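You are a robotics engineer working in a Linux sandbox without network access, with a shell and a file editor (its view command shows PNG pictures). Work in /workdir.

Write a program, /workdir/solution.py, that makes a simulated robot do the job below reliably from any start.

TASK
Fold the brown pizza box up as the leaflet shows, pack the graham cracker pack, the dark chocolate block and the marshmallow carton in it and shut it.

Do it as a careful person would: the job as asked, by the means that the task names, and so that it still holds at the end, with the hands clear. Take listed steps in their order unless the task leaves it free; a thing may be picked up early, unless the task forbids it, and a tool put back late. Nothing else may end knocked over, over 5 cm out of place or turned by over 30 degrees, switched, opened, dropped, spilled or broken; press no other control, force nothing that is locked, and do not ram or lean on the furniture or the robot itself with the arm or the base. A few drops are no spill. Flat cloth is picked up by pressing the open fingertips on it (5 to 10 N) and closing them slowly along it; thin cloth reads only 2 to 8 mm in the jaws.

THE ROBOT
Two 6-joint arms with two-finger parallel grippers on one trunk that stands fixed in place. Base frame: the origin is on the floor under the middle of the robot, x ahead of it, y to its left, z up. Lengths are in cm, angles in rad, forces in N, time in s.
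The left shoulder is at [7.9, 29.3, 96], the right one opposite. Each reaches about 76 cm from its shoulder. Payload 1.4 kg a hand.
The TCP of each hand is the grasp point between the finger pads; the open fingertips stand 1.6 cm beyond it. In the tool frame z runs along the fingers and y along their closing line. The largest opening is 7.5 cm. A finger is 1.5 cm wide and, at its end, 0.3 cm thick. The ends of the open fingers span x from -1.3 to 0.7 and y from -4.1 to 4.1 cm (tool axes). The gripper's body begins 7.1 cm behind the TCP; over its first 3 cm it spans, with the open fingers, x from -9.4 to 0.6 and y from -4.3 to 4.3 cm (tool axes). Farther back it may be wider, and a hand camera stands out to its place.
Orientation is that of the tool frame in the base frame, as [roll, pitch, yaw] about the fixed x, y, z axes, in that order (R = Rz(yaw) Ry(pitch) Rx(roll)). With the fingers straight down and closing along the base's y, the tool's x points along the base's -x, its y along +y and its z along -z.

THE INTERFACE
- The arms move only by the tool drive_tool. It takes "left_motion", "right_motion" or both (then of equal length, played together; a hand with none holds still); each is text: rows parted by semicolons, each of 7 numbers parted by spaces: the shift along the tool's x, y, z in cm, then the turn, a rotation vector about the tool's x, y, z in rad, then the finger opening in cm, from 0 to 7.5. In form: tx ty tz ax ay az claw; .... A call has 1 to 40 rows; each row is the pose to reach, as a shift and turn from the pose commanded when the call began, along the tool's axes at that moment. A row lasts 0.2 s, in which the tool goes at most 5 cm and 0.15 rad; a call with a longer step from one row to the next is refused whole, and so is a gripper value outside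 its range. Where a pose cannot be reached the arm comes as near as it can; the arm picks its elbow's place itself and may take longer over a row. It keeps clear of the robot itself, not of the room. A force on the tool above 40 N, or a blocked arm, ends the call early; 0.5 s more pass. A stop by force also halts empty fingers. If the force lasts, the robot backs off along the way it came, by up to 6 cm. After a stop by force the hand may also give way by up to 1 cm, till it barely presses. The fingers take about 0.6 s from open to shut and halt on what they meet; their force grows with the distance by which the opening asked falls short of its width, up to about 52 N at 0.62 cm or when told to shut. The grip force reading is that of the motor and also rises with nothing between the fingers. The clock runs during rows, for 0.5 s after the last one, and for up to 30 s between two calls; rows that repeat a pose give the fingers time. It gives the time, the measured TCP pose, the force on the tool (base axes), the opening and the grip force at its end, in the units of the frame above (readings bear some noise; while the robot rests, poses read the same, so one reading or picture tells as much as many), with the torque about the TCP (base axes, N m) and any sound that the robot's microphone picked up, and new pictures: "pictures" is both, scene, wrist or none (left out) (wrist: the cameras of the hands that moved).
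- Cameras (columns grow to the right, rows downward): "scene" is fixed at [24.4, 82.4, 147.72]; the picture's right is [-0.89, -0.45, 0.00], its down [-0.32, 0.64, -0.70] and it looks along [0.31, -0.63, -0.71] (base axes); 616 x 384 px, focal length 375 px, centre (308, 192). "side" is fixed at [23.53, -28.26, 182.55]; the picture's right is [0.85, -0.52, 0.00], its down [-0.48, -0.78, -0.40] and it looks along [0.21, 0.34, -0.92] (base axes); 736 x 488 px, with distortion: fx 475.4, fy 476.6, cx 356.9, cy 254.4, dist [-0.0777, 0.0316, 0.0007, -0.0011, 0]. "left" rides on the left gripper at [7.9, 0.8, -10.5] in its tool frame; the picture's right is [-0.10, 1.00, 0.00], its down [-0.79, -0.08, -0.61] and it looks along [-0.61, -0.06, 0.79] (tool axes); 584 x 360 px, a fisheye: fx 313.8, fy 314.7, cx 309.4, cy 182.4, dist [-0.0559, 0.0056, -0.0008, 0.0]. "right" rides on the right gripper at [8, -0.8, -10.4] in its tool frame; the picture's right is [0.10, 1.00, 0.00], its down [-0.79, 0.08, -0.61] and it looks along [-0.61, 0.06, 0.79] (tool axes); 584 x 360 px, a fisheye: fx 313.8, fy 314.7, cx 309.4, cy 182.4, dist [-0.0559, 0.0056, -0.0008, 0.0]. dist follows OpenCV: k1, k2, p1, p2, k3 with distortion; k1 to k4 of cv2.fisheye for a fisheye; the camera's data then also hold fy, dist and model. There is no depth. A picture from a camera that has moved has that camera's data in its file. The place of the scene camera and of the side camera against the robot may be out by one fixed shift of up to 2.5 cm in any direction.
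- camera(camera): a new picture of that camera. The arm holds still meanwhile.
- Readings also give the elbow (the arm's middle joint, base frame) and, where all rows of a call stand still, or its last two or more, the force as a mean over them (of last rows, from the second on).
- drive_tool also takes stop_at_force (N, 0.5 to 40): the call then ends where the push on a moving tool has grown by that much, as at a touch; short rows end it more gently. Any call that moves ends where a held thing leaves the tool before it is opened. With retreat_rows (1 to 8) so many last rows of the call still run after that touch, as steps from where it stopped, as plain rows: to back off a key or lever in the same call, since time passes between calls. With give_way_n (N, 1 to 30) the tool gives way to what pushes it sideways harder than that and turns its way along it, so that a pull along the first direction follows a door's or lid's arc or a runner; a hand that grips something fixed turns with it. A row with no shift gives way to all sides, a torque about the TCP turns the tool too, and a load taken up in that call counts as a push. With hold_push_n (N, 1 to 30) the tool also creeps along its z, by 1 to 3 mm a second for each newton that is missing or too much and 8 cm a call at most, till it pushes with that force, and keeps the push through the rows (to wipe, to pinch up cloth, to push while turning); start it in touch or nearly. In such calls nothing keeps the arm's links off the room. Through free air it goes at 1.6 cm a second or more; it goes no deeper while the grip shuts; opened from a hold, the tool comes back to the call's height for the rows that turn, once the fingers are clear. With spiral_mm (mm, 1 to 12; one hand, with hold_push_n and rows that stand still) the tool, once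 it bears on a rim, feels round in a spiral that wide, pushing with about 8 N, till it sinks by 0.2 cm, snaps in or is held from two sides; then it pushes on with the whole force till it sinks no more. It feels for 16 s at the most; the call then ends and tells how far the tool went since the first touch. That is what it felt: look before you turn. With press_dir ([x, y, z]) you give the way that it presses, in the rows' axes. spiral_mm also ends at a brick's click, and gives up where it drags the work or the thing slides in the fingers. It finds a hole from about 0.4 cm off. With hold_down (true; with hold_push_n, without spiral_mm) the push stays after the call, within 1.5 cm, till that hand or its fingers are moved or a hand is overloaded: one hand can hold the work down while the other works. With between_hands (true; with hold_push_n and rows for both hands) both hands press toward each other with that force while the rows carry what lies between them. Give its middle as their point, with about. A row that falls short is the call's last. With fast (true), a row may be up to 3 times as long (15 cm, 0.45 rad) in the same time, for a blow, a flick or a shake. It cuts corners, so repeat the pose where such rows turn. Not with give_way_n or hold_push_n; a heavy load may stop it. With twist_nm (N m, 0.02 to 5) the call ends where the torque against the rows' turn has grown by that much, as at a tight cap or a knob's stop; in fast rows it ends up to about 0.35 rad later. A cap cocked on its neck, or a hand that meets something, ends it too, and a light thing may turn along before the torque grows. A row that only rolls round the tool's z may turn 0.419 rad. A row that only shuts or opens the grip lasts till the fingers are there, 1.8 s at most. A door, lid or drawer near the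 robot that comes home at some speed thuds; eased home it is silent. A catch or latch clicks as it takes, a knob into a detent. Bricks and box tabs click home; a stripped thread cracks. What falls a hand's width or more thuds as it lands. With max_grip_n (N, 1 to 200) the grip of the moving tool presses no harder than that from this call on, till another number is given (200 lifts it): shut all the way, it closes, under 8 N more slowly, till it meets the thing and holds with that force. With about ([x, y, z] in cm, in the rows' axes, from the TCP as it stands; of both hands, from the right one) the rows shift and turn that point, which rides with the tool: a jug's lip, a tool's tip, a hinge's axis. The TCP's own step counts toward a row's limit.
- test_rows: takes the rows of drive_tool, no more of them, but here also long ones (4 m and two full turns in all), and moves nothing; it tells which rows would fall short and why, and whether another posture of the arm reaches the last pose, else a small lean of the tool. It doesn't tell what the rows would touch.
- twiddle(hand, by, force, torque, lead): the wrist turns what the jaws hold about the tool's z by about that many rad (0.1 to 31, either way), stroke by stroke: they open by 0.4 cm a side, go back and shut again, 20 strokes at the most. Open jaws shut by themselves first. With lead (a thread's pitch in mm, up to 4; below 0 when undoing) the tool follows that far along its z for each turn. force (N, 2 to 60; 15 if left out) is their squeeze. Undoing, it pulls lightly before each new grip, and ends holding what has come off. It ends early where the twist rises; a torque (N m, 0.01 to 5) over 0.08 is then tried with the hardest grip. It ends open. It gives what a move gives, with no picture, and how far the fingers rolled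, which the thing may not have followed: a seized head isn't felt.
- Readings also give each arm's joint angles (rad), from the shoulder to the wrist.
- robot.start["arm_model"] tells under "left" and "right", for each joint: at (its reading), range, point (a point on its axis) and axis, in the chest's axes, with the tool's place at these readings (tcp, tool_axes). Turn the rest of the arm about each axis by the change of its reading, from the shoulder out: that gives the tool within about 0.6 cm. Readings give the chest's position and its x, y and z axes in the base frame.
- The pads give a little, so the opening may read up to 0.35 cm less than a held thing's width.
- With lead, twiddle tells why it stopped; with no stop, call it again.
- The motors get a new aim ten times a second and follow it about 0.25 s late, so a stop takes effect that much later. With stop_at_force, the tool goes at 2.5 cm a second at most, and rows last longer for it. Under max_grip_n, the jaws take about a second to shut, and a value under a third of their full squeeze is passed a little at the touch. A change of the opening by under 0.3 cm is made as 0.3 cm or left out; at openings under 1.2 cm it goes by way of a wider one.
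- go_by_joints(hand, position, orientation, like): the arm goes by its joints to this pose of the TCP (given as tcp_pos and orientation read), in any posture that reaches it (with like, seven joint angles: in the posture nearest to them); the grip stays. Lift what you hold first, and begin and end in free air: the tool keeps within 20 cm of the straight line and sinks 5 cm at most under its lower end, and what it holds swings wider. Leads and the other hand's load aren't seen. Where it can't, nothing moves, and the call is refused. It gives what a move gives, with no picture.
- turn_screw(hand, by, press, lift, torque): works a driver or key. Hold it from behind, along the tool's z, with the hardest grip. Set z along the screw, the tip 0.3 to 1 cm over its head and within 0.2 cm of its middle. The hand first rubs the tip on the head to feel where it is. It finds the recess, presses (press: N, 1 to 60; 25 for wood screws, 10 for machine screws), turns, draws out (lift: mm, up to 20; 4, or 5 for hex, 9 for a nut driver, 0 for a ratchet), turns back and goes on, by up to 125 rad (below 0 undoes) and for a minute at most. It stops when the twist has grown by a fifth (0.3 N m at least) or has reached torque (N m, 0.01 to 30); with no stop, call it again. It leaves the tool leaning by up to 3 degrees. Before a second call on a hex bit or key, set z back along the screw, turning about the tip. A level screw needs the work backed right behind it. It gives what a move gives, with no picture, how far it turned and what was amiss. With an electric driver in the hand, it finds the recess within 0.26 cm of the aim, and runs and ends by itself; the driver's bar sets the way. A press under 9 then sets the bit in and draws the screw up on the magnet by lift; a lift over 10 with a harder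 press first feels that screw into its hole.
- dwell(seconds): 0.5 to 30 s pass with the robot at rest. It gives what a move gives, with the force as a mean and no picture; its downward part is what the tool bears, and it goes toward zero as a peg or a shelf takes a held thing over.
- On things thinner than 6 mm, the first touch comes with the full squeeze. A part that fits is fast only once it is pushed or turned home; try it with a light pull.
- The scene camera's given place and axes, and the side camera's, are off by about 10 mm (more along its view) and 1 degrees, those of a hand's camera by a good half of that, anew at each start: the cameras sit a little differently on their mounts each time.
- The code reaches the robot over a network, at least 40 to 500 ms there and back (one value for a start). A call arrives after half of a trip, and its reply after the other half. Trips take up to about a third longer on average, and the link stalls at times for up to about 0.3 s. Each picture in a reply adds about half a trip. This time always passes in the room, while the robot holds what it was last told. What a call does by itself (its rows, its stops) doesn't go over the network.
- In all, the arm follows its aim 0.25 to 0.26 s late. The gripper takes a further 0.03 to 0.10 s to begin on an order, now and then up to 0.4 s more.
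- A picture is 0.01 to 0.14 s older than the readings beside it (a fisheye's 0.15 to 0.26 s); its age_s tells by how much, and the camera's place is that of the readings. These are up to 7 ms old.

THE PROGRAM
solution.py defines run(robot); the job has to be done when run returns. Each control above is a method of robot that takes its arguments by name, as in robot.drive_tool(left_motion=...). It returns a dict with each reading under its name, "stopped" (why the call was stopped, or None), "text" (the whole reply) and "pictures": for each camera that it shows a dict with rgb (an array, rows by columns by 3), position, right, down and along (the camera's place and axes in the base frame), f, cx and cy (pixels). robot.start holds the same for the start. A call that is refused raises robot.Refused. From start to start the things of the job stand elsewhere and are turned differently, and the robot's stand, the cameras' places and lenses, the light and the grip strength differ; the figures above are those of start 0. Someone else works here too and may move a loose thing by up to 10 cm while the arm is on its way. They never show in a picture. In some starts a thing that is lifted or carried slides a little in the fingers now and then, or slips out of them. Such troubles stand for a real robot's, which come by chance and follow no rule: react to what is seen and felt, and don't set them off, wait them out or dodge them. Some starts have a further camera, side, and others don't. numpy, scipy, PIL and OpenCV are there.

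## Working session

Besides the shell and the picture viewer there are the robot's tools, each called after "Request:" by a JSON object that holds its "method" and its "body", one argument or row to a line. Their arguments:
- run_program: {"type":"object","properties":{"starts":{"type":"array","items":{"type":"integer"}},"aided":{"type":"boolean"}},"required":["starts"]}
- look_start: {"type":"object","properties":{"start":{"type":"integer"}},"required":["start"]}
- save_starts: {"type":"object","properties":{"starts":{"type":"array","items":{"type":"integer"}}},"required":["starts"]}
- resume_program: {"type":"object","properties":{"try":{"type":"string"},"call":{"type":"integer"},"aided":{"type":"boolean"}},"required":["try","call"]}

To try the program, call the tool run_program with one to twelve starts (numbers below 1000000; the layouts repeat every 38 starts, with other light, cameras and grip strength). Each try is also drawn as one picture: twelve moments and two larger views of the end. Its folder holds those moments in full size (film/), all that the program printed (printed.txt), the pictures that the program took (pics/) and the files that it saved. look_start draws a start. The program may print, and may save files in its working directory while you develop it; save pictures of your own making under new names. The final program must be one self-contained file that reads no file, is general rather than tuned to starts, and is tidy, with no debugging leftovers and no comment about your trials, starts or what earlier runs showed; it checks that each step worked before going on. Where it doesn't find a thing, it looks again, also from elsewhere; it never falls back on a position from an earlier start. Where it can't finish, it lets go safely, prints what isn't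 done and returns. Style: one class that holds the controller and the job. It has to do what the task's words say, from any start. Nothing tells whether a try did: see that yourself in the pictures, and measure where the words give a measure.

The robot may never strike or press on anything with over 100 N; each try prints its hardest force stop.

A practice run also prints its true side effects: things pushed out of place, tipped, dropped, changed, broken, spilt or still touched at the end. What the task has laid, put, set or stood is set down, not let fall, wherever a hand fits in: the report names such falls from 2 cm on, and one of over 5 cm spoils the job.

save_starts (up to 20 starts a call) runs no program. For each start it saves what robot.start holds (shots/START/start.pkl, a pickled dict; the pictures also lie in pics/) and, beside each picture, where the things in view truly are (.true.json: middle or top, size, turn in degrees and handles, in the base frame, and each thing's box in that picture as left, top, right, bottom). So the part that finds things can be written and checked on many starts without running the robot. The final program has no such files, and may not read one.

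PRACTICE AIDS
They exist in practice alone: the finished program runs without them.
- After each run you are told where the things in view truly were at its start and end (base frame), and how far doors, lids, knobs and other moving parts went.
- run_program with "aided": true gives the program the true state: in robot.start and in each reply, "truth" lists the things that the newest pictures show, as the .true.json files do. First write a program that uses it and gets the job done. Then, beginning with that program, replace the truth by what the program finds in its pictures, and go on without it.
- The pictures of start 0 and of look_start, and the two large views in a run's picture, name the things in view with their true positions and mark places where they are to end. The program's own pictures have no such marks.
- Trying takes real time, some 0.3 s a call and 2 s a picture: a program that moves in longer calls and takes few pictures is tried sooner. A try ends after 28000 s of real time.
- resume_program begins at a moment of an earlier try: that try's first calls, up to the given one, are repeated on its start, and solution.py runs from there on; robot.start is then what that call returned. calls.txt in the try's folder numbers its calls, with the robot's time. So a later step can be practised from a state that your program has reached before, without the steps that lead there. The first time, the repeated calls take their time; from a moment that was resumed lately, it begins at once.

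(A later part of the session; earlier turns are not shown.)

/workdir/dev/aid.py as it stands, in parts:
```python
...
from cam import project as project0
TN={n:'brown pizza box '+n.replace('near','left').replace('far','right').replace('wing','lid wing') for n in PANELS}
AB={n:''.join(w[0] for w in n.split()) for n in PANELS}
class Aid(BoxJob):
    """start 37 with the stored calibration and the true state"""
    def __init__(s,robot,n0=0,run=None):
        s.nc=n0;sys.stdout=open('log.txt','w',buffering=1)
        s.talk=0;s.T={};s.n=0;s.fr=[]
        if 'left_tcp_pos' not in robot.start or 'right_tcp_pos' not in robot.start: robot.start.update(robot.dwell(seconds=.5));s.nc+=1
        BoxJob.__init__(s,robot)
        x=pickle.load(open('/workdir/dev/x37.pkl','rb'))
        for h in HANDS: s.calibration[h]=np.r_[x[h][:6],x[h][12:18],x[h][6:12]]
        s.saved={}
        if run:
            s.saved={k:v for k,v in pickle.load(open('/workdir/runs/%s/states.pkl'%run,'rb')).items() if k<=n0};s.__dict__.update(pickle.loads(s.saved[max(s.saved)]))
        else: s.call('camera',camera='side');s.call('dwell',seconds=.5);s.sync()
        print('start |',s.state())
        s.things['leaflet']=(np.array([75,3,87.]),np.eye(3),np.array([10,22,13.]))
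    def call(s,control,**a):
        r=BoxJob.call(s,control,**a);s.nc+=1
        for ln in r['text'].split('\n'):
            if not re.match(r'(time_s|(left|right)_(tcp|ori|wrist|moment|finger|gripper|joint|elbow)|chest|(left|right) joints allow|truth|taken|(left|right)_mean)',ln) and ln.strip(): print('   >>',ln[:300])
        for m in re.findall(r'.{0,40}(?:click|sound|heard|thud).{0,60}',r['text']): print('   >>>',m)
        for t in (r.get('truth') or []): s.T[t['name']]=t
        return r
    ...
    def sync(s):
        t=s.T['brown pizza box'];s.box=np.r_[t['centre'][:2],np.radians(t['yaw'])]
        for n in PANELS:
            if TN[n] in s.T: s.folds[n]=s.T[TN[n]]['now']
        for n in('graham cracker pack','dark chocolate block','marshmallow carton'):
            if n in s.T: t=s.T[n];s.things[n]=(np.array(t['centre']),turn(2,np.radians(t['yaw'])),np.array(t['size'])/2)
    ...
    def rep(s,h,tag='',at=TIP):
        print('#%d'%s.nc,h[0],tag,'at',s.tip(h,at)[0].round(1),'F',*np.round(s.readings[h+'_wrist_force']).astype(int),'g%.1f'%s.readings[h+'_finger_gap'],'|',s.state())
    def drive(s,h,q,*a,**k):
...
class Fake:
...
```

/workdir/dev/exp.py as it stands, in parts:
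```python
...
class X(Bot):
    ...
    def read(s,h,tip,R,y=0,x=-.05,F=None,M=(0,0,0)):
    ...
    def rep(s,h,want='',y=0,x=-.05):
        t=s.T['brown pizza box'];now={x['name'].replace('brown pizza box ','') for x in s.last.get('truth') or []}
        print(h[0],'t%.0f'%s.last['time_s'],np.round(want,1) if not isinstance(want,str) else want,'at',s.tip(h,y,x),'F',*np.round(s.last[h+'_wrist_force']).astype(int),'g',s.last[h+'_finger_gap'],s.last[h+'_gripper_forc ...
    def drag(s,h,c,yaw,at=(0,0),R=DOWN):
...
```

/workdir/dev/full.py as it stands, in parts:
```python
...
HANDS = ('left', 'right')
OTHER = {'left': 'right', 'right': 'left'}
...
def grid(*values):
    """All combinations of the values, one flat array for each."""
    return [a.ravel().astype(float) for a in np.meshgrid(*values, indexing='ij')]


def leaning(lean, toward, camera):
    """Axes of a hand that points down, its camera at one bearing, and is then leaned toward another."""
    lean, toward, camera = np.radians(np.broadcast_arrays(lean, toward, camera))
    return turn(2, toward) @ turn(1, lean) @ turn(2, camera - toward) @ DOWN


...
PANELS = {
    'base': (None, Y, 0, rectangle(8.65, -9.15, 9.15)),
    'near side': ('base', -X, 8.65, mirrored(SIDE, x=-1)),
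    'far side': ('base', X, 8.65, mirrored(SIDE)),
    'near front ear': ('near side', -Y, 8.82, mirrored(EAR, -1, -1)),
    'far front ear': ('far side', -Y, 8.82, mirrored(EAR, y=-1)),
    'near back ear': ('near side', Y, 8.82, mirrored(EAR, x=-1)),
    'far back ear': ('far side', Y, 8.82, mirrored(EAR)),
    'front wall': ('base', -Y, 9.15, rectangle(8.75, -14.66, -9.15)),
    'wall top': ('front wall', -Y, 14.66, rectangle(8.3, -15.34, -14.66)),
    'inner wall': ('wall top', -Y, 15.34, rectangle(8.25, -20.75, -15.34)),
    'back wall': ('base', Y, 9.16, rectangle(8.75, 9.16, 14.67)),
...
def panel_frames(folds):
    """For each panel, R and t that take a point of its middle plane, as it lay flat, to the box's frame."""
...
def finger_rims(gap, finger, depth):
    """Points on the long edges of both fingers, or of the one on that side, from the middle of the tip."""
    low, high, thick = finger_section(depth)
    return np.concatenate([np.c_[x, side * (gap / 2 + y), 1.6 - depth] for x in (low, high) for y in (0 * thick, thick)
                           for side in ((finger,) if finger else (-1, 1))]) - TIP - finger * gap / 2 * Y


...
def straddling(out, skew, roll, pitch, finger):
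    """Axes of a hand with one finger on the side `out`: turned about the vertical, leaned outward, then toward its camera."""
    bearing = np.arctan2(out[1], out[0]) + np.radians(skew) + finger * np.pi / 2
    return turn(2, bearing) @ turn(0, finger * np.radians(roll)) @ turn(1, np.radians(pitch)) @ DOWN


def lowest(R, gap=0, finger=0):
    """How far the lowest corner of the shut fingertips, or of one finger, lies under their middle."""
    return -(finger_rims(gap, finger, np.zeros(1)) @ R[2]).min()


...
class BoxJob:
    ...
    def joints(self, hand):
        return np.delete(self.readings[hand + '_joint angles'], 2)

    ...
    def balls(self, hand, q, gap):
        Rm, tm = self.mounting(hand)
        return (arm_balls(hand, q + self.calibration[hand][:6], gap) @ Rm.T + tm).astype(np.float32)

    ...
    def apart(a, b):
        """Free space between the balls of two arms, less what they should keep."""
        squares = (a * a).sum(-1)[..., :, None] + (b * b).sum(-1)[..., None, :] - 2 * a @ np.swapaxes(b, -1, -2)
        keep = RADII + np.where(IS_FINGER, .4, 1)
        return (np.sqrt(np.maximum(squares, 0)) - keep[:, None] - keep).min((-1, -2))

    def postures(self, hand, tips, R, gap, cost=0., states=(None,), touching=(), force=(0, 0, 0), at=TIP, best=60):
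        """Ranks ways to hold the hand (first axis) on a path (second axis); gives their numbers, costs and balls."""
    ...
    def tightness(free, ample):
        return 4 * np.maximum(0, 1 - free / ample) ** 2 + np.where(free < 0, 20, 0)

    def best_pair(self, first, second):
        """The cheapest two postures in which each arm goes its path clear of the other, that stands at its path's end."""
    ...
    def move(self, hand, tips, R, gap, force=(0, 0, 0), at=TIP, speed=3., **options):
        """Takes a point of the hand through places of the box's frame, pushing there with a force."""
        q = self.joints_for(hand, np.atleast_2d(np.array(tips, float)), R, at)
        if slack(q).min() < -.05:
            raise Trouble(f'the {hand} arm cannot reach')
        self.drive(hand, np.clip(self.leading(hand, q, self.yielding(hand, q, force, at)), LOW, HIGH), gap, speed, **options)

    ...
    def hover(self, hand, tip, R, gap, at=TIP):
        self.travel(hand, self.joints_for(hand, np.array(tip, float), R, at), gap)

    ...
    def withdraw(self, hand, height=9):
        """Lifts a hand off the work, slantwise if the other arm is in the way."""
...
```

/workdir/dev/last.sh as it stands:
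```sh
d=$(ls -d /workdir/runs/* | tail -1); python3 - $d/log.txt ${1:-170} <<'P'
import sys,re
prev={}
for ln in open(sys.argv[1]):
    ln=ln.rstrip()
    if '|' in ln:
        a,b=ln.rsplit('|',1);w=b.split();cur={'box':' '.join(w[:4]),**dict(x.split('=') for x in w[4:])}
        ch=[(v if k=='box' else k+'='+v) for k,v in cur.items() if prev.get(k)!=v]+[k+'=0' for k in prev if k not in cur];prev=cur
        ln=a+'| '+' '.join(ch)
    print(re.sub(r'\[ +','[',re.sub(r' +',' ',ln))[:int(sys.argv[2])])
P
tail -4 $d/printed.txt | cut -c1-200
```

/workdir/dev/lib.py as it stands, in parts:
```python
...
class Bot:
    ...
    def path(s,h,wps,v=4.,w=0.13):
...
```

View /workdir/view/a.png

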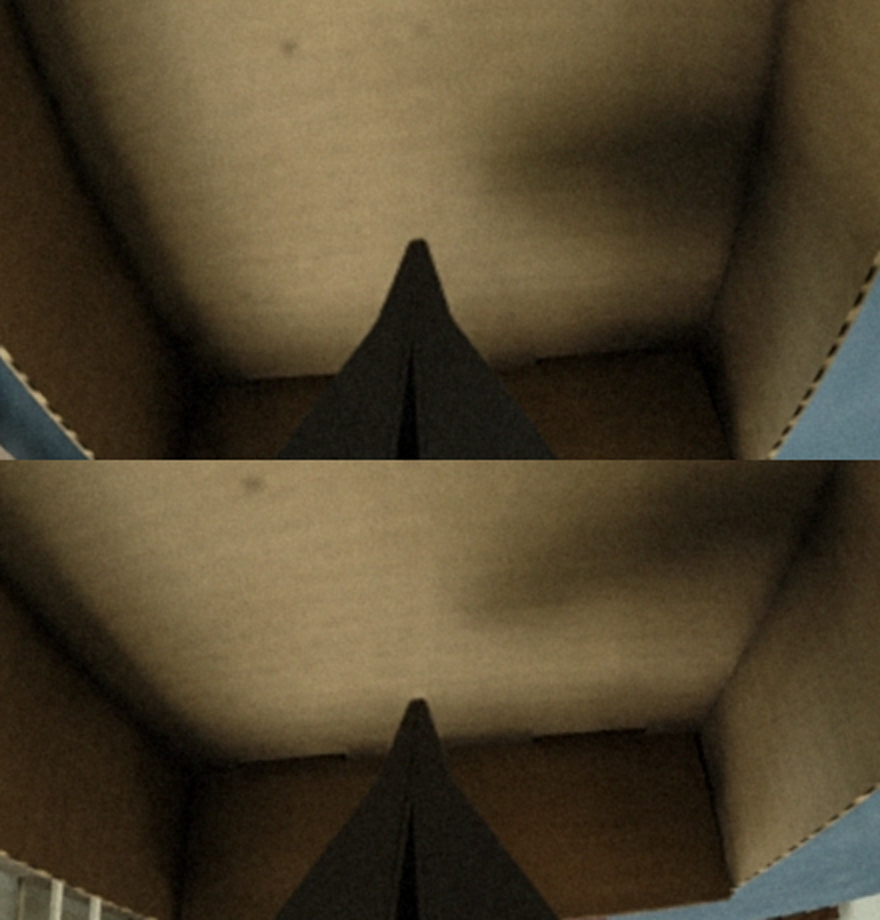

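```bash
cd /workdir; cat > solution.py <<'E'
import sys
sys.path.insert(0,'/workdir/dev')
from aid import *
def plan(b):
    opts=[]
    for hand in HANDS:
      for side in (1,-1):
        pitch,finger=grid(range(-40,46,5),(1,-1))
        R=straddling(-Y,0,0,pitch,finger);tips=np.tile([-side*4.5,-8.8,1.5],(len(R),1))
        first=b.postures(hand,np.stack([tips+8*Z,tips],1),R,3.5,(pitch/45)**2,touching=PANELS)
        lean,cam,x=grid((0,10,20,30,40),(90,-90),(5,6.5))
        R2=leaning(lean,90-side*90,cam);t2=np.c_[side*x,0*x-8.6,0*x+6]
        second=b.postures(OTHER[hand],np.stack([t2+6*Z,t2],1),R2,0,(lean/30)**2,touching=PANELS,force=np.outer([0,-25],Z))
        c,i,j=b.best_pair(first,second);print(hand,side,c,i is not None and (pitch[i],finger[i],lean[j],cam[j],x[j]))
        if i is not None: opts.append((c,hand,tips[i],R[i],finger[i],t2[j],R2[j]))
    return min(opts,key=lambda o:o[0])
def run(robot):
    b=Aid(robot,197,'054_start37');b.talk=1;b.sync()
    def st():
        a=[b.T['brown pizza box '+n]['now'] for n in('front wall','wall top','inner wall')]
        R,t=panel_frames({**b.folds,**dict(zip(('front wall','wall top','inner wall'),a))})['inner wall'];print('     ',a,(t-21*R[:,1]).round(2),b.readings[h+'_gripper_force'],b.readings[h+'_finger_gap'])
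    c,h,tip,R,finger,t2,R2=plan(b);o=OTHER[h]
    b.hover(h,tip+8*Z,R,3.5);b.move(h,tip,R,3.5);b.move(h,[tip]*4,R,0,max_grip_n=12);b.rep(h,'pinch');st()
    b.hover(o,t2+6*Z,R2,0);b.move(o,[t2+Z,t2],R2,0,speed=1.5);b.rep(o);st()
    for f in (10,20,30):
        b.move(o,[t2]*2,R2,0,-f*Z);b.rep(o,str(f));st()
    for g in (20,30,50):
        b.move(h,[tip]*4,R,0,max_grip_n=g);b.rep(h,'pinch');st()
    for g in (1.0,1.3,1.6,3):
        b.move(h,[tip]*3,R,g);b.rep(h,'open');st()
    b.move(o,[t2,t2+6*Z],R2,0);b.rep(o);st()
E
cat > dev/t27.py <<'E'
import sys;sys.path.insert(0,'/workdir');sys.path.insert(0,'/workdir/dev')
from solution import *
import os;os.chdir('/tmp')
so=sys.stdout;b=Aid(Fake(),197,'054_start37');sys.stdout=so;b.sync();print(plan(b)[:2])
E
python3 dev/t27.py
```

```text
left 1 52.86613975590622 (np.float64(30.0), np.float64(-1.0), np.float64(0.0), np.float64(-90.0), np.float64(5.0))
left -1 36.786572485382806 (np.float64(15.0), np.float64(-1.0), np.float64(40.0), np.float64(-90.0), np.float64(5.0))
right 1 inf False
right -1 27.498591328187235 (np.float64(0.0), np.float64(-1.0), np.float64(40.0), np.float64(90.0), np.float64(6.5))
(np.float64(27.498591328187235), 'right')
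```

```bash
cd /workdir; python3 - <<'E'
s=open('solution.py').read()
s=s.replace("""lean,cam,x=grid((0,10,20,30,40),(90,-90),(5,6.5))
        R2=leaning(lean,90-side*90,cam)""","""lean,tw,cam,x=grid((0,15,25,35,45),range(0,360,20),range(0,360,30),(5,7))
        R2=leaning(lean,tw,cam)""").replace("(lean/30)**2,touch","(lean/40)**2+3*(R2[:,0,0])**2,touch").replace("lean[j],cam[j]","lean[j],tw[j],cam[j]").replace("i is not None and (pitch[i],finger[i],lean[j],tw[j],cam[j],x[j])","i is not None and np.array((pitch[i],finger[i],lean[j],tw[j],cam[j],x[j]))")
open('solution.py','w').write(s)
E
python3 dev/t27.py
```

```text
left 1 4.749078423122912 [ 25.  -1.  35. 300. 240.   5.]
left -1 37.694688582893875 [ 20.  -1.  35. 180. 270.   7.]
right 1 3.0595602480167345 [-30.   1.  15. 100.  90.   7.]
right -1 36.57829499702439 [  0.  -1.  25. 160.  90.   5.]
(np.float64(3.0595602480167345), 'right')
```

Request:
{"method": "resume_program", "body": {
  "try": "054_start37",
  "call": 197,
  "aided": true
}}

```text
start 37: the program ran to its end; ended at 561 s after 16 calls; force stops 0; side effects: snack box inner is still touched; snack box left side is still touched; picture: runs/059_start37/film.png
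truly, at the start (base frame, cm): brown pizza box middle [46.6, 2.2, 74.1], turned 2.0 degrees; graham cracker pack middle [22.1, -27.0, 75.1], turned -92.0 degrees; brown pizza box inside top [46.6, 2.4, 74.3], turned 2.0 degrees; dark chocolate block middle [40.6, -22.0, 74.8], turned -162.0 degrees; marshmallow carton middle [40.9, -37.2, 75.3], turned -142.0 degrees; brown pizza box left side middle [35.2, 1.8, 74.1], turned to -0.0 degrees (shut 90.0, open 0.0); brown pizza box left front ear middle [35.6, -9.9, 74.1], turned to -0.0 degrees (shut 90.0, open 0.0); brown pizza box left back ear middle [34.9, 13.6, 74.1], turned to 0.0 degrees (shut 90.0, open 0.0); brown pizza box front wall middle [47.0, -9.7, 74.1], turned to -0.0 degrees (shut 90.0, open 0.0); brown pizza box wall top middle [47.1, -12.8, 74.1], turned to -0.0 degrees (shut 90.0, open 0.0); brown pizza box inner wall middle [47.2, -15.9, 74.1], turned to -0.0 degrees (shut 90.0, open 0.0); brown pizza box back wall middle [46.3, 14.1, 74.1], turned to -0.0 degrees (shut 90.0, open 0.0); brown pizza box left lid wing middle [35.6, 25.5, 74.1], turned to 0.0 degrees (shut 90.0, open 0.0); brown pizza box right side middle [58.1, 2.5, 74.1], turned to -0.0 degrees (shut 90.0, open 0.0); brown pizza box right front ear middle [58.4, -9.2, 74.1], turned to -0.0 degrees (shut 90.0, open 0.0); brown pizza box lid middle [46.0, 25.5, 74.1], turned to 0.0 degrees (shut 90.0, open 0.0)
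truly, at the end (base frame, cm): brown pizza box middle [39.2, 10.4, 74.1], turned -4.0 degrees; graham cracker pack middle [22.1, -27.0, 75.1], turned -92.0 degrees; brown pizza box inside top [39.2, 10.6, 74.3], turned -4.0 degrees; dark chocolate block middle [40.6, -22.1, 74.8], turned -164.0 degrees; marshmallow carton middle [40.9, -37.2, 75.3], turned -142.0 degrees; brown pizza box wall top middle [38.5, 1.3, 79.8], turned to 74.8 degrees (shut 90.0, open 0.0); brown pizza box inner wall middle [38.7, 3.4, 77.8], turned to 66.7 degrees (shut 90.0, open 0.0); brown pizza box front wall middle [38.5, 1.1, 76.9], turned to 87.4 degrees (shut 90.0, open 0.0); brown pizza box left side middle [30.7, 11.0, 76.9], turned to 91.5 degrees (shut 90.0, open 0.0); brown pizza box right side middle [47.9, 9.7, 76.9], turned to 88.3 degrees (shut 90.0, open 0.0); brown pizza box left back ear middle [30.8, 22.7, 76.9], turned to -15.2 degrees (shut 90.0, open 0.0); brown pizza box back wall middle [40.1, 22.3, 74.2], turned to 0.0 degrees (shut 90.0, open 0.0); brown pizza box right back ear middle [49.0, 21.4, 76.9], turned to -3.2 degrees (shut 90.0, open 0.0); leaflet middle [72.5, 8.0, 87.3], turned -83.0 degrees; brown pizza box lid middle [40.9, 33.6, 74.2], turned to -0.0 degrees (shut 90.0, open 0.0); brown pizza box left lid wing middle [30.6, 34.8, 74.2], turned to 0.5 degrees (shut 90.0, open 0.0)
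truly, parts that move: brown pizza box left side turns from 90 (shut) to 0 (open) degrees: -0 at the start, -0 to 91.6 on the way, 91.5 at the end; brown pizza box left front ear turns from 90 (shut) to 0 (open) degrees: -0 at the start, -0 to -0 on the way, -0 at the end; brown pizza box left back ear turns from 90 (shut) to 0 (open) degrees: 0 at the start, -15.2 to 0 on the way, -15.2 at the end; brown pizza box front wall turns from 90 (shut) to 0 (open) degrees: -0 at the start, -0 to 90.5 on the way, 87.4 at the end; brown pizza box wall top turns from 90 (shut) to 0 (open) degrees: -0 at the start, -0 to 90.9 on the way, 74.8 at the end; brown pizza box inner wall turns from 90 (shut) to 0 (open) degrees: -0 at the start, -0 to 108.9 on the way, 66.7 at the end; brown pizza box back wall turns from 90 (shut) to 0 (open) degrees: -0 at the start, -0 to -0 on the way, 0 at the end; brown pizza box left lid wing turns from 90 (shut) to 0 (open) degrees: 0 at the start, 0 to 0.5 on the way, 0.5 at the end
```

```bash
cd /workdir; bash dev/last.sh
```

```text
start | 38.9 9.4 y-5 t0 ns=90 fs=90 nfe=90 ffe=90 nbe=-15 fbe=-3 fw=90 wt=70 iw=109
left 1 4.749078423122912 [25. -1. 35. 300. 240. 5.]
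left -1 37.694688582893875 [20. -1. 35. 180. 270. 7.]
right 1 3.0595602480167345 [-30. 1. 15. 100. 90. 7.]
right -1 36.57829499702439 [0. -1. 25. 160. 90. 5.]
#200 r pinch at [-3.1 -7.5 4.9] F -2 -3 10 g2.0 | 39.1 10.3 y-4 t0 ns=92 fs=88 wt=64 iw=81
 [90.5, 64.3, 81.2] [0. -5.32 1.26] 9.2 1.98
#202 l at [7.1 -8.6 6.3] F -6 4 1 g0.0 | 
 [90.5, 64.3, 81.2] [0. -5.32 1.26] 8.8 1.97
#203 l 10 at [6.9 -8.6 6.1] F 0 0 10 g0.0 | wt=65
 [90.4, 64.7, 81.1] [0. -5.35 1.24] 8.0 1.95
#204 l 20 at [7.1 -8.6 6.4] F -1 1 21 g0.0 | wt=66
 [90.4, 65.5, 80.9] [0. -5.39 1.2 ] 7.8 1.95
#205 l 30 at [6.9 -8.4 6. ] F 0 -1 28 g0.0 | ns=91 wt=72 iw=76
 [90.5, 72.5, 75.7] [0. -5.51 1.02] 11.1 1.87
#206 r pinch at [-3.1 -7.7 4.9] F -2 -3 11 g1.4 | fs=89 wt=82 iw=79
 [90.5, 82.3, 79.1] [0. -6.67 0.37] 16.3 1.42
#207 r pinch at [-3.1 -7.8 4.9] F -2 -5 12 g1.3 | ns=90 wt=84
 [90.5, 84.2, 78.9] [0. -6.83 0.29] 29.5 1.31
#208 r pinch at [-3.1 -7.7 4.9] F -2 -4 10 g1.3 | 
 [90.5, 84.2, 79.0] [0. -6.84 0.29] 49.7 1.28
#209 r open at [-3.1 -7.7 4.9] F -2 -4 11 g1.3 | 39.2 10.3 y-4 t0
 [90.5, 84.1, 79.1] [0. -6.84 0.29] 20.8 1.3
#210 r open at [-2.9 -7.7 4.9] F -1 -2 10 g1.4 | 39.2 10.4 y-4 t0 ns=91 wt=91 iw=69
 [90.5, 90.7, 68.7] [0. -6.48 0.33] 7.5 1.41
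#211 r open at [-2.8 -7.7 5. ] F -1 -2 10 g1.7 | iw=66
 [90.4, 90.9, 66.4] [0. -6.28 0.41] 0.0 1.7
#212 r open at [-2.9 -7.9 4.9] F -1 -2 9 g3.0 | iw=64
 [90.4, 90.9, 64.0] [0. -6.07 0.5 ] 0.0 2.96
#213 l at [6.8 -8.5 11.5] F -7 4 -2 g0.0 | ns=92 fs=88 fw=87 wt=75 iw=67
 [87.4, 74.8, 66.7] [0. -5.03 1.6 ] 0.1 2.98
```

```bash
cd /workdir; cat > solution.py <<'E'
import sys
sys.path.insert(0,'/workdir/dev')
from aid import *
def plan(b,h):
    lean,tw,cam,x=grid((0,15,25,35,45,52),range(0,360,15),range(0,360,30),(-7,-5,-3,3,5,7))
    R2=leaning(lean,tw,cam);t2=np.c_[x,0*x-8.5,0*x+6.1]
    second=b.postures(OTHER[h],np.stack([t2+4*Z,t2],1),R2,0,(lean/40)**2+3*(R2[:,0,0])**2,touching=PANELS,force=np.outer([0,-30],Z),best=1000)
    still=b.balls(h,b.joints(h),b.gap[h])
    c=second[1]+b.tightness(b.apart(second[2],still).min(1),3);j=second[0][c.argmin()];print(c.min(),lean[j],tw[j],cam[j],x[j])
    return t2[j],R2[j]
def run(robot):
    b=Aid(robot,189,'056_start37');b.talk=1;b.call('dwell',seconds=.5);b.sync();h='right';o='left'
    def st():
        a=[b.T['brown pizza box '+n]['now'] for n in('front wall','wall top','inner wall')]
        R,t=panel_frames({**b.folds,**dict(zip(('front wall','wall top','inner wall'),a))})['inner wall'];print('     ',a,(t-21*R[:,1]).round(2),b.readings[h+'_gripper_force'],b.readings[h+'_finger_gap'])
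    b.rep(h);b.rep(o);st()
    tip,R=b.tip(h)
    b.withdraw(o)
    t2,R2=plan(b,h);t2=t2+lowest(R2)*Z
    b.hover(o,t2+4*Z,R2,0);b.move(o,[t2+Z,t2],R2,0,speed=1.5);b.rep(o);st()
    for f in (15,30):
        b.move(o,[t2]*2,R2,0,-f*Z);b.rep(o,str(f));st()
    for g in (30,15,8):
        b.move(h,[tip]*4,R,0,max_grip_n=g);b.rep(h,'pinch');st()
    for g in (1.3,3):
        b.move(h,[tip]*3,R,g);b.rep(h,'open');st()
    b.move(o,[t2,t2+4*Z],R2,0);b.rep(o);st()
E

```

```text
(no output)
```

Request:
{"method": "resume_program", "body": {
  "try": "056_start37",
  "call": 189,
  "aided": true
}}

```text
start 37: the program crashed; ended at 529 s after 8 calls; force stops 1, the hardest at 49 N; side effects: snack box front is still touched; snack box inner is still touched; snack box flap is still touched; snack box lid is still touched; picture: runs/060_start37/film.png
truly, at the start (base frame, cm): brown pizza box middle [46.6, 2.2, 74.1], turned 2.0 degrees; graham cracker pack middle [22.1, -27.0, 75.1], turned -92.0 degrees; brown pizza box inside top [46.6, 2.4, 74.3], turned 2.0 degrees; dark chocolate block middle [40.6, -22.0, 74.8], turned -162.0 degrees; marshmallow carton middle [40.9, -37.2, 75.3], turned -142.0 degrees; brown pizza box left side middle [35.2, 1.8, 74.1], turned to -0.0 degrees (shut 90.0, open 0.0); brown pizza box left front ear middle [35.6, -9.9, 74.1], turned to -0.0 degrees (shut 90.0, open 0.0); brown pizza box left back ear middle [34.9, 13.6, 74.1], turned to 0.0 degrees (shut 90.0, open 0.0); brown pizza box front wall middle [47.0, -9.7, 74.1], turned to -0.0 degrees (shut 90.0, open 0.0); brown pizza box wall top middle [47.1, -12.8, 74.1], turned to -0.0 degrees (shut 90.0, open 0.0); brown pizza box inner wall middle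 [47.2, -15.9, 74.1], turned to -0.0 degrees (shut 90.0, open 0.0); brown pizza box back wall middle [46.3, 14.1, 74.1], turned to -0.0 degrees (shut 90.0, open 0.0); brown pizza box left lid wing middle [35.6, 25.5, 74.1], turned to 0.0 degrees (shut 90.0, open 0.0); brown pizza box right side middle [58.1, 2.5, 74.1], turned to -0.0 degrees (shut 90.0, open 0.0); brown pizza box right front ear middle [58.4, -9.2, 74.1], turned to -0.0 degrees (shut 90.0, open 0.0); brown pizza box lid middle [46.0, 25.5, 74.1], turned to 0.0 degrees (shut 90.0, open 0.0)
truly, at the end (base frame, cm): brown pizza box middle [24.7, -32.0, 93.6], turned 12.0 degrees; graham cracker pack middle [22.1, -27.0, 75.1], turned -92.0 degrees; brown pizza box inside top [24.7, -31.8, 93.6], turned 12.0 degrees; dark chocolate block middle [40.6, -22.1, 74.8], turned -164.0 degrees; marshmallow carton middle [40.9, -37.2, 75.3], turned -142.0 degrees; brown pizza box front wall middle [27.1, -38.9, 99.7], turned to 89.8 degrees (shut 90.0, open 0.0); brown pizza box inner wall middle [27.0, -38.2, 99.7], turned to 106.2 degrees (shut 90.0, open 0.0); brown pizza box wall top middle [27.2, -37.4, 102.2], turned to 74.0 degrees (shut 90.0, open 0.0); brown pizza box left front ear middle [21.5, -39.8, 100.5], turned to 89.6 degrees (shut 90.0, open 0.0); brown pizza box left side middle [16.4, -32.6, 97.4], turned to 88.5 degrees (shut 90.0, open 0.0); brown pizza box right side middle [33.3, -29.0, 94.8], turned to 88.5 degrees (shut 90.0, open 0.0); brown pizza box lid flap middle [17.6, -3.5, 86.4], turned to 3.8 degrees (shut 90.0, open 0.0); brown pizza box back wall middle [22.5, -22.3, 92.2], turned to 79.2 degrees (shut 90.0, open 0.0); brown pizza box right lid wing middle [30.3, -10.7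, 89.1], turned to 0.9 degrees (shut 90.0, open 0.0); brown pizza box left back ear middle [12.3, -22.8, 93.0], turned to -28.0 degrees (shut 90.0, open 0.0); brown pizza box right back ear middle [31.8, -18.7, 90.0], turned to -28.0 degrees (shut 90.0, open 0.0)
truly, parts that move: brown pizza box left side turns from 90 (shut) to 0 (open) degrees: -0 at the start, -0 to 90.3 on the way, 88.5 at the end; brown pizza box left front ear turns from 90 (shut) to 0 (open) degrees: -0 at the start, -0 to 89.9 on the way, 89.6 at the end; brown pizza box left back ear turns from 90 (shut) to 0 (open) degrees: 0 at the start, -28 to 0 on the way, -28 at the end; brown pizza box front wall turns from 90 (shut) to 0 (open) degrees: -0 at the start, -0 to 90.4 on the way, 89.8 at the end; brown pizza box wall top turns from 90 (shut) to 0 (open) degrees: -0 at the start, -0 to 97.4 on the way, 74 at the end; brown pizza box inner wall turns from 90 (shut) to 0 (open) degrees: -0 at the start, -0 to 114.6 on the way, 106.2 at the end; brown pizza box back wall turns from 90 (shut) to 0 (open) degrees: -0 at the start, -12.4 to 79.2 on the way, 79.2 at the end; brown pizza box left lid wing turns from 90 (shut) to 0 (open) degrees: 0 at the start, 0 to 0.5 on the way, 0.5 at the end
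Traceback (most recent call last):
  File "solution.py", line 24, in run
    b.move(h,[tip]*4,R,0,max_grip_n=g);b.rep(h,'pinch');st()
    ~~~~~~^^^^^^^^^^^^^^^^^^^^^^^^^^^^
  File "/workdir/dev/full.py", line 472, in move
    self.drive(hand, np.clip(self.leading(hand, q, self.yielding(hand, q, force, at)), LOW, HIGH), gap, speed, **options)
    ~~~~~~~~~~^^^^^^^^^^^^^^^^^^^^^^^^^^^^^^^^^^^^^^^^^^^^^^^^^^^^^^^^^^^^^^^^^^^^^^^^^^^^^^^^^^^^^^^^^^^^^^^^^^^^^^^^^^^
  File "/workdir/dev/aid.py", line 44, in drive
    try: BoxJob.drive(s,h,q,*a,**k);s.save()
         ~~~~~~~~~~~~^^^^^^^^^^^^^^
  File "/workdir/dev/full.py", line 463, in drive
    raise Trouble(f'the {hand} arm stopped: {reply["stopped"] or "out of reach"}')
full.Trouble: the right arm stopped: stopped in row 7 (right hand): the force on the tool passed its limit at 49 N (the readings are from after the stop); the commanded pose is now the measured one
```

```bash
cd /workdir; bash dev/last.sh
```

```text
start | 38.6 9.8 y-2 t0 ns=90 fs=90 nfe=90 ffe=90 nbe=-15 fbe=-3 fw=90 wt=67 iw=113
#190 r at [-0. -8.8 0.5] F 2 2 6 g0.8 | 
#190 l at [-2.7 2.9 0.5] F -2 0 29 g0.0 | 
 [90.1, 67.1, 112.9] [0. -8.52 0.26] 47.8 0.83
37.340615519573575 25.0 195.0 90.0 -5.0
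#194 l at [-4.8 -5.3 6.3] F 3 5 0 g0.0 | 25.1 -37.3 y9 t12 fw=-1 bw=-4 lf=1
 [90.1, 66.9, 113.0] [0. -8.51 0.27] 50.3 0.91
#195 l 15 at [-7. -6.3 2.6] F 4 4 2 g0.0 | 24.2 -36.0 y9 t8 wt=66 iw=114 bw=-10 lf=4
 [90.2, 66.5, 113.5] [0. -8.53 0.27] 50.1 0.91
#196 l 30 at [-8.8 -7.5 0.1] F 4 3 9 g0.0 | 23.9 -35.7 y6 t13 wt=65 iw=115 bw=-12 lf=3
 [90.2, 65.3, 114.6] [0. -8.52 0.28] 50.3 0.88
 >> the left forearm leant on something, up to 14 N
 >> stops so far: 1, the hardest at 49 N
 >> stopped in row 7 (right hand): the force on the tool passed its limit at 49 N (the readings are from after the stop); the commanded pose is now the measured one
#197 r STOP at [-9.6 -49.7 23.9] F 2 -4 3 g1.0 | 24.8 -32.2 y12 t26 ns=88 fs=88 nbe=-28 fbe=-28 fw=1 wt=74 iw=106 bw=79
q left [0.75 1.1 -0.74 -0.34 -0.46 0.98]
         ~~~~~~~~~~~~^^^^^^^^^^^^^^
  File "/workdir/dev/full.py", line 463, in drive
    raise Trouble(f'the {hand} arm stopped: {reply["stopped"] or "out of reach"}')
full.Trouble: the right arm stopped: stopped in row 7 (right hand): the force on the tool passed its limit at 49 N (the readings are from after the stop); the commanded pose is now the measured one
```

```bash
cd /workdir; cat runs/055_start37/solution.py | tail -22; sed 's/ns=.*fbe=-[0-9]*//' runs/055_start37/log.txt | cut -c1-150; sed 's/ns=.*fbe=-[0-9]*//' runs/054_start37/log.txt | cut -c1-150 | tail -26
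```

```text
import sys
sys.path.insert(0,'/workdir/dev')
from aid import *
def run(robot):
    b=Aid(robot,197,'054_start37');b.talk=1;b.sync()
    for x in (0,4.8,-4.8):
        R=straddling(X,0,0,0,-1);h='right';tip=np.array([x,-8.8,6.])
        b.hover(h,tip+4*Z,R,0);b.move(h,[tip+Z,tip],R,0);b.rep(h)
        for f in (10,25): b.move(h,[tip]*2,R,0,-f*Z,speed=1);b.rep(h,str(f))
        b.move(h,tip+4*Z,R,0);b.rep(h)
    print(b.readings['text'][:900]);print(b.T['brown pizza box inner wall'],b.T['brown pizza box wall top'])
start | 38.9 9.4 y-5 t0  fw=90 wt=70 iw=109
#199 r  at [ 0.  -8.6  6.3] F -1 -1 1 g0.0 | 38.9 9.4 y-5 t0  fw=90 wt=70 iw=109
#200 r 10 at [-0.2 -8.6  6.1] F 4 4 11 g0.0 | 38.9 9.4 y-5 t0  fw=90 wt=70 iw=109
#201 r 25 at [-0.2 -8.6  6.1] F -1 0 25 g0.0 | 38.9 9.4 y-5 t0  fw=90 wt=70 iw=108
#202 r  at [-0.1 -8.8  9.6] F 4 4 -1 g0.0 | 38.9 9.3 y-5 t0  fw=90 wt=70 iw=108
#204 r  at [ 4.9 -8.7  6.4] F 4 5 0 g0.0 | 38.9 9.3 y-5 t0  fw=90 wt=70 iw=108
#205 r 10 at [ 4.8 -8.6  6. ] F 2 3 10 g0.0 | 38.9 9.3 y-5 t0  fw=90 wt=70 iw=108
#206 r 25 at [ 4.9 -8.5  6.1] F -3 -3 24 g0.0 | 38.9 9.3 y-5 t0  fw=90 wt=70 iw=108
#207 r  at [ 4.7 -8.8  9.8] F 8 6 0 g0.0 | 38.8 9.3 y-5 t0  fw=90 wt=70 iw=108
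#209 r  at [-4.8 -8.7  6.3] F 2 4 1 g0.0 | 38.8 9.3 y-5 t0  fw=90 wt=70 iw=108
#210 r 10 at [-4.8 -8.8  6.1] F -1 -1 10 g0.0 | 38.8 9.3 y-5 t0  fw=90 wt=70 iw=108
#211 r 25 at [-4.9 -8.7  6.1] F 0 0 26 g0.0 | 38.8 9.3 y-5 t0  fw=90 wt=70 iw=108
#212 r  at [-4.9 -9.   9.7] F -5 -8 -1 g0.0 | 38.8 9.2 y-5 t0  fw=90 wt=70 iw=108
time_s: 555.4
left_tcp_pos: [27.86, 42.6, 101.9]
left_orientation: [3.062, 0.173, 3.133]
left_wrist_force: [-0.4, 0.0, -1.0]
left_moment: [0.01, -0.03, 0.02]
left_finger_gap: 0.0
left_gripper_force: 36.0
left_joint angles: [-0.449, -0.091, 0.0, 1.744, 1.299, 1.567, -0.45]
left_elbow: [5.59, 29.78, 122.31]
right_tcp_pos: [32.9, 1.81, 85.78]
right_orientation: [-3.129, 0.046, -1.649]
right_wrist_force: [-5.0, -8.1, -0.6]
right_moment: [0.07, -0.01, -0.02]
right_finger_gap: 0.0
right_gripper_force: 38.4
right_joint angles: [0.92, 0.731, 0.0, 1.307, 1.058, 1.557, -0.571]
right_elbow: [17.89, -14.39, 115.69]
right joints allow a turn about the tool's z of: [2.618, -1.396]
chest position: [0.0, 0.0, 96.02]
chest axes: [[1.0, 0.0, 0.0], [0.0, 1.0, 0.0], [0.0, 0.0, 1.0]]
{'name': 'brown pizza box inner wall', 'centre': [38.1, 0.8, 77.2], 'handles': [[38.1, 0.9, 75.3]], 'moves': 'turns', 'axis': [-1.0, 0.09, 0.0], 'pivo
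start | 38.6 9.8 y-2 t0  fw=43 wt=1 iw=10
front cost 30.5 right 0.0 0.0 -1.0 [-3.   3.   0.3] [-0.07  0.42  0.91] [-1.   -0.02 -0.07]
#180 r [ 0.  -7.8  9.2] [ 0.   0.7 -1.4] at [-0.2 -8.5  8.4] F 0 -2 0 g6.9 | 38.6 9.8 y-2 t0  fw=90 wt=5 iw=14
#181 r [ 0.  -5.6  8.1] [ 0.   1.1 -3.3] at [-0.2 -6.9  7.5] F -2 -5 5 g6.9 | 38.6 9.8 y-2 t0  fw=91 wt=32 iw=24
#182 r [ 0.  -5.1  7.3] [ 0.2  2.  -6.6] at [-0.2 -6.2  6.1] F -5 -6 6 g6.9 | 38.6 9.8 y-2 t0  fw=91 wt=65 iw=24
#183 r [ 0.  -5.1  6.3] [ 0.1  1.  -7.4] at [-0.1 -6.2  5.7] F 1 -3 7 g7.0 | 38.6 9.8 y-2 t0  fw=91 wt=70 iw=27
#184 r [ 0.  -5.4  5.1] 4.8 at [-0.1 -6.2  4. ] F 0 0 6 g4.8 | 38.6 9.8 y-2 t0  fw=90 wt=98 iw=31
#185 r [ 0. -6.  4.] 3.9 at [-0.1 -6.3  3.3] F 0 1 4 g4.0 | 38.6 9.8 y-2 t0  fw=90 wt=98 iw=43
#186 r 12 3.2 at [-0.3 -7.8  1. ] F -1 -1 3 g3.1 | 38.6 9.8 y-2 t0  fw=90 wt=98 iw=56
#187 r -5 3.0 at [-0.3 -7.9  0.4] F -2 -2 3 g3.0 | 38.6 9.8 y-2 t0  fw=90 wt=97 iw=61
#188 r -5 0.0 at [-0.3 -8.9  0.4] F -3 -4 -1 g0.9 | 38.6 9.8 y-2 t0  fw=90 wt=68 iw=112
#189 r 8 0.0 at [-0.1 -9.4  0.4] F 5 9 -2 g1.0 | 38.9 9.4 y-5 t0  fw=90 wt=66 iw=114
#190 r 0 0.0 at [-0.3 -9.2  0.6] F -4 -4 5 g0.8 | 38.9 9.4 y-5 t0  fw=90 wt=70 iw=110
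#193 r done at [-0.  -8.8  9.7] F 1 1 1 g4.0 | 38.9 9.4 y-5 t0  fw=90 wt=70 iw=109
```

```bash
cd /workdir; cat > solution.py <<'E'
import sys
sys.path.insert(0,'/workdir/dev')
from aid import *
def run(robot):
    b=Aid(robot,189,'056_start37');b.talk=1;b.call('dwell',seconds=.5);b.sync();h='right';o='left'
    def st():
        a=[b.T['brown pizza box '+n]['now'] for n in('front wall','wall top','inner wall')]
        R,t=panel_frames({**b.folds,**dict(zip(('front wall','wall top','inner wall'),a))})['inner wall'];print('     ',a,(t-21*R[:,1]).round(2),b.readings[h+'_gripper_force'],b.readings[h+'_finger_gap'])
    b.rep(h);b.rep(o);st()
    tip,R=b.tip(h);tip[2]=.8
    for g in (30,20,14,10,7,5,3):
        b.move(h,[tip]*8,R,0,max_grip_n=g);b.rep(h,'pinch %d'%g);st()
    for g in (1.3,3):
        b.move(h,[tip]*3,R,g);b.rep(h,'open');st()
E

```

```text
(no output)
```

Request:
{"method": "resume_program", "body": {
  "try": "056_start37",
  "call": 189,
  "aided": true
}}

```text
start 37: the program ran to its end; ended at 532 s after 10 calls; force stops 0; side effects: snack box is still touched; snack box inner is still touched; picture: runs/061_start37/film.png
truly, at the start (base frame, cm): brown pizza box middle [46.6, 2.2, 74.1], turned 2.0 degrees; graham cracker pack middle [22.1, -27.0, 75.1], turned -92.0 degrees; brown pizza box inside top [46.6, 2.4, 74.3], turned 2.0 degrees; dark chocolate block middle [40.6, -22.0, 74.8], turned -162.0 degrees; marshmallow carton middle [40.9, -37.2, 75.3], turned -142.0 degrees; brown pizza box left side middle [35.2, 1.8, 74.1], turned to -0.0 degrees (shut 90.0, open 0.0); brown pizza box left front ear middle [35.6, -9.9, 74.1], turned to -0.0 degrees (shut 90.0, open 0.0); brown pizza box left back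 ear middle [34.9, 13.6, 74.1], turned to 0.0 degrees (shut 90.0, open 0.0); brown pizza box front wall middle [47.0, -9.7, 74.1], turned to -0.0 degrees (shut 90.0, open 0.0); brown pizza box wall top middle [47.1, -12.8, 74.1], turned to -0.0 degrees (shut 90.0, open 0.0); brown pizza box inner wall middle [47.2, -15.9, 74.1], turned to -0.0 degrees (shut 90.0, open 0.0); brown pizza box back wall middle [46.3, 14.1, 74.1], turned to -0.0 degrees (shut 90.0, open 0.0); brown pizza box left lid wing middle [35.6, 25.5, 74.1], turned to 0.0 degrees (shut 90.0, open 0.0); brown pizza box right side middle [58.1, 2.5, 74.1], turned to -0.0 degrees (shut 90.0, open 0.0); brown pizza box right front ear middle [58.4, -9.2, 74.1], turned to -0.0 degrees (shut 90.0, open 0.0); brown pizza box lid middle [46.0, 25.5, 74.1], turned to 0.0 degrees (shut 90.0, open 0.0)
truly, at the end (base frame, cm): brown pizza box middle [38.6, 9.8, 74.1], turned -2.0 degrees; graham cracker pack middle [22.1, -27.0, 75.1], turned -92.0 degrees; brown pizza box inside top [38.6, 10.0, 74.3], turned -2.0 degrees; dark chocolate block middle [40.6, -22.1, 74.8], turned -164.0 degrees; marshmallow carton middle [40.9, -37.2, 75.3], turned -142.0 degrees; brown pizza box front wall middle [38.3, 0.7, 76.9], turned to 89.5 degrees (shut 90.0, open 0.0); brown pizza box inner wall middle [38.3, 1.5, 77.2], turned to 104.5 degrees (shut 90.0, open 0.0); brown pizza box wall top middle [38.3, 1.0, 79.8], turned to 70.3 degrees (shut 90.0, open 0.0); brown pizza box left front ear middle [32.6, 1.2, 76.9], turned to 89.6 degrees (shut 90.0, open 0.0); brown pizza box left side middle [30.0, 10.2, 76.9], turned to 90.2 degrees (shut 90.0, open 0.0); brown pizza box back wall middle [39.1, 21.7, 74.1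], turned to 0.0 degrees (shut 90.0, open 0.0); brown pizza box left back ear middle [29.7, 21.8, 76.9], turned to -15.1 degrees (shut 90.0, open 0.0); brown pizza box right side middle [47.3, 9.5, 76.9], turned to 90.1 degrees (shut 90.0, open 0.0); brown pizza box right back ear middle [47.9, 21.2, 76.9], turned to -3.2 degrees (shut 90.0, open 0.0); brown pizza box lid middle [39.5, 33.1, 74.2], turned to -0.0 degrees (shut 90.0, open 0.0); brown pizza box left lid wing middle [29.2, 33.9, 74.2], turned to 0.5 degrees (shut 90.0, open 0.0)
truly, parts that move: brown pizza box left side turns from 90 (shut) to 0 (open) degrees: -0 at the start, -0 to 90.3 on the way, 90.2 at the end; brown pizza box left front ear turns from 90 (shut) to 0 (open) degrees: -0 at the start, -0 to 89.9 on the way, 89.6 at the end; brown pizza box left back ear turns from 90 (shut) to 0 (open) degrees: 0 at the start, -15.1 to 0 on the way, -15.1 at the end; brown pizza box front wall turns from 90 (shut) to 0 (open) degrees: -0 at the start, -0 to 90.4 on the way, 89.5 at the end; brown pizza box wall top turns from 90 (shut) to 0 (open) degrees: -0 at the start, -0 to 97.4 on the way, 70.3 at the end; brown pizza box inner wall turns from 90 (shut) to 0 (open) degrees: -0 at the start, -0 to 113 on the way, 104.5 at the end; brown pizza box back wall turns from 90 (shut) to 0 (open) degrees: -0 at the start, -0 to -0 on the way, 0 at the end; brown pizza box left lid wing turns from 90 (shut) to 0 (open) degrees: 0 at the start, 0 to 0.5 on the way, 0.5 at the end
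```

```bash
cd /workdir; bash dev/last.sh
```

```text
start | 38.6 9.8 y-2 t0 ns=90 fs=90 nfe=90 ffe=90 nbe=-15 fbe=-3 fw=90 wt=67 iw=113
#190 r at [-0. -8.8 0.5] F 2 2 6 g0.8 | 
#190 l at [-2.7 2.9 0.5] F -2 0 29 g0.0 | 
 [90.1, 67.1, 112.9] [0. -8.52 0.26] 47.8 0.83
#191 r pinch 30 at [-0.2 -8.9 0.5] F 0 0 -2 g0.9 | 
 [90.1, 67.0, 113.0] [0. -8.52 0.26] 31.2 0.86
#192 r pinch 20 at [-0.3 -8.9 0.5] F 0 0 -2 g0.9 | 
 [90.1, 67.1, 112.9] [0. -8.52 0.26] 20.4 0.88
#193 r pinch 14 at [-0.3 -8.9 0.5] F 1 0 0 g0.9 | 
 [90.1, 67.1, 112.8] [0. -8.51 0.26] 15.0 0.9
#194 r pinch 10 at [-0.3 -8.9 0.5] F 0 0 -2 g0.9 | 
 [90.1, 67.1, 112.8] [0. -8.51 0.26] 10.8 0.9
#195 r pinch 7 at [-0.3 -8.9 0.5] F 0 0 -2 g0.9 | 
 [90.1, 67.2, 112.8] [0. -8.52 0.26] 11.0 0.9
#196 r pinch 5 at [-0.3 -8.9 0.5] F -1 -1 -1 g0.9 | iw=112
 [90.1, 67.4, 112.5] [0. -8.51 0.26] 6.4 0.91
#197 r pinch 3 at [-0.3 -8.9 0.5] F -1 0 -2 g0.9 | wt=68
 [90.1, 67.6, 112.3] [0. -8.51 0.26] 5.9 0.91
#198 r open at [-0.2 -8.7 0.5] F 0 0 0 g1.4 | wt=70 iw=104
 [89.5, 70.4, 104.5] [0. -8.01 0.26] 3.5 1.39
#199 r open at [-0.2 -8.7 0.5] F 1 1 0 g3.0 | 
 [89.5, 70.3, 104.5] [0. -8. 0.26] 0.2 2.99
```

```bash
cd /workdir; cat > solution.py <<'E'
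import sys
sys.path.insert(0,'/workdir/dev')
from aid import *
FRONT=['front wall','wall top','inner wall','near front ear','far front ear']
def plan(b):
    opts=[]
    for hand in HANDS:
      for side in (1,-1):
        pitch,finger,px=grid(range(-40,46,5),(1,-1),(0,2,3.5,5))
        R=straddling(-Y,0,0,pitch,finger);tips=np.c_[-side*px,0*px-8.8,0*px+1.2]
        rims=tips[:,None]+finger_rims(1,0,np.array([0,4.6]))@np.swapaxes(R,1,2)
        first=b.postures(hand,np.stack([tips+8*Z,tips],1),R,3.5,(pitch/45)**2+50*(np.abs(rims[...,0]).max(1)>7.5),touching=FRONT)
        lean,tw,cam,x=grid((0,15,25,35,45),range(0,360,20),range(0,360,30),(5,7))
        R2=leaning(lean,tw,cam);t2=np.c_[side*x,0*x-8.5,0*x+6.1]
        second=b.postures(OTHER[hand],np.stack([t2+4*Z,t2],1),R2,0,(lean/40)**2+3*(R2[:,0,0])**2,touching=PANELS,force=np.outer([0,-30],Z))
        c,i,j=b.best_pair(first,second);print(hand,side,c,i is not None and np.array((px[i],pitch[i],finger[i],lean[j],tw[j],cam[j],x[j])))
        if i is not None: opts.append((c,hand,tips[i],R[i],finger[i],t2[j],R2[j]))
    return min(opts,key=lambda o:o[0])
def run(robot):
    b=Aid(robot,197,'054_start37');b.talk=1;b.sync()
    def st():
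        a=[b.T['brown pizza box '+n]['now'] for n in('front wall','wall top','inner wall')]
        R,t=panel_frames({**b.folds,**dict(zip(('front wall','wall top','inner wall'),a))})['inner wall'];print('     ',a,(t-21*R[:,1]).round(2),b.readings[h+'_gripper_force'],b.readings[h+'_finger_gap'])
    c,h,tip,R,finger,t2,R2=plan(b);o=OTHER[h];t2=t2+lowest(R2)*Z
    b.hover(h,tip+8*Z,R,4);b.move(h,tip,R,4);b.rep(h);b.move(h,[tip]*4,R,0,max_grip_n=45);b.rep(h,'pinch');st()
    b.move(h,[tip]*4,R,0,max_grip_n=8);st()
    b.park=lambda h:1/0
    b.hover(o,t2+4*Z,R2,0);b.move(o,[t2+Z,t2],R2,0,speed=1.5);b.rep(o);st()
    for f in (10,20,30):
        b.move(o,[t2]*3,R2,0,-f*Z);b.rep(o,str(f));st()
    for g in (5,3):
        b.move(h,[tip]*4,R,0,max_grip_n=g);b.rep(h,'pinch');st()
    for g in (1.3,3):
        b.move(h,[tip]*3,R,g);b.rep(h,'open');st()
    b.move(o,[t2,t2+4*Z],R2,0);b.rep(o);st()
E
python3 dev/t27.py
```

```text
left 1 4.462496651856559 [  2.  35.  -1.  25. 300. 270.   7.]
left -1 34.79915255878949 [  0.  10.  -1.  35. 160. 270.   7.]
right 1 5.364043996603896 [  3.5  30.   -1.   25.   60.  270.    5. ]
right -1 35.69763120237274 [  0.   5.  -1.  35. 200.  90.   5.]
(np.float64(4.462496651856559), 'left')
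```

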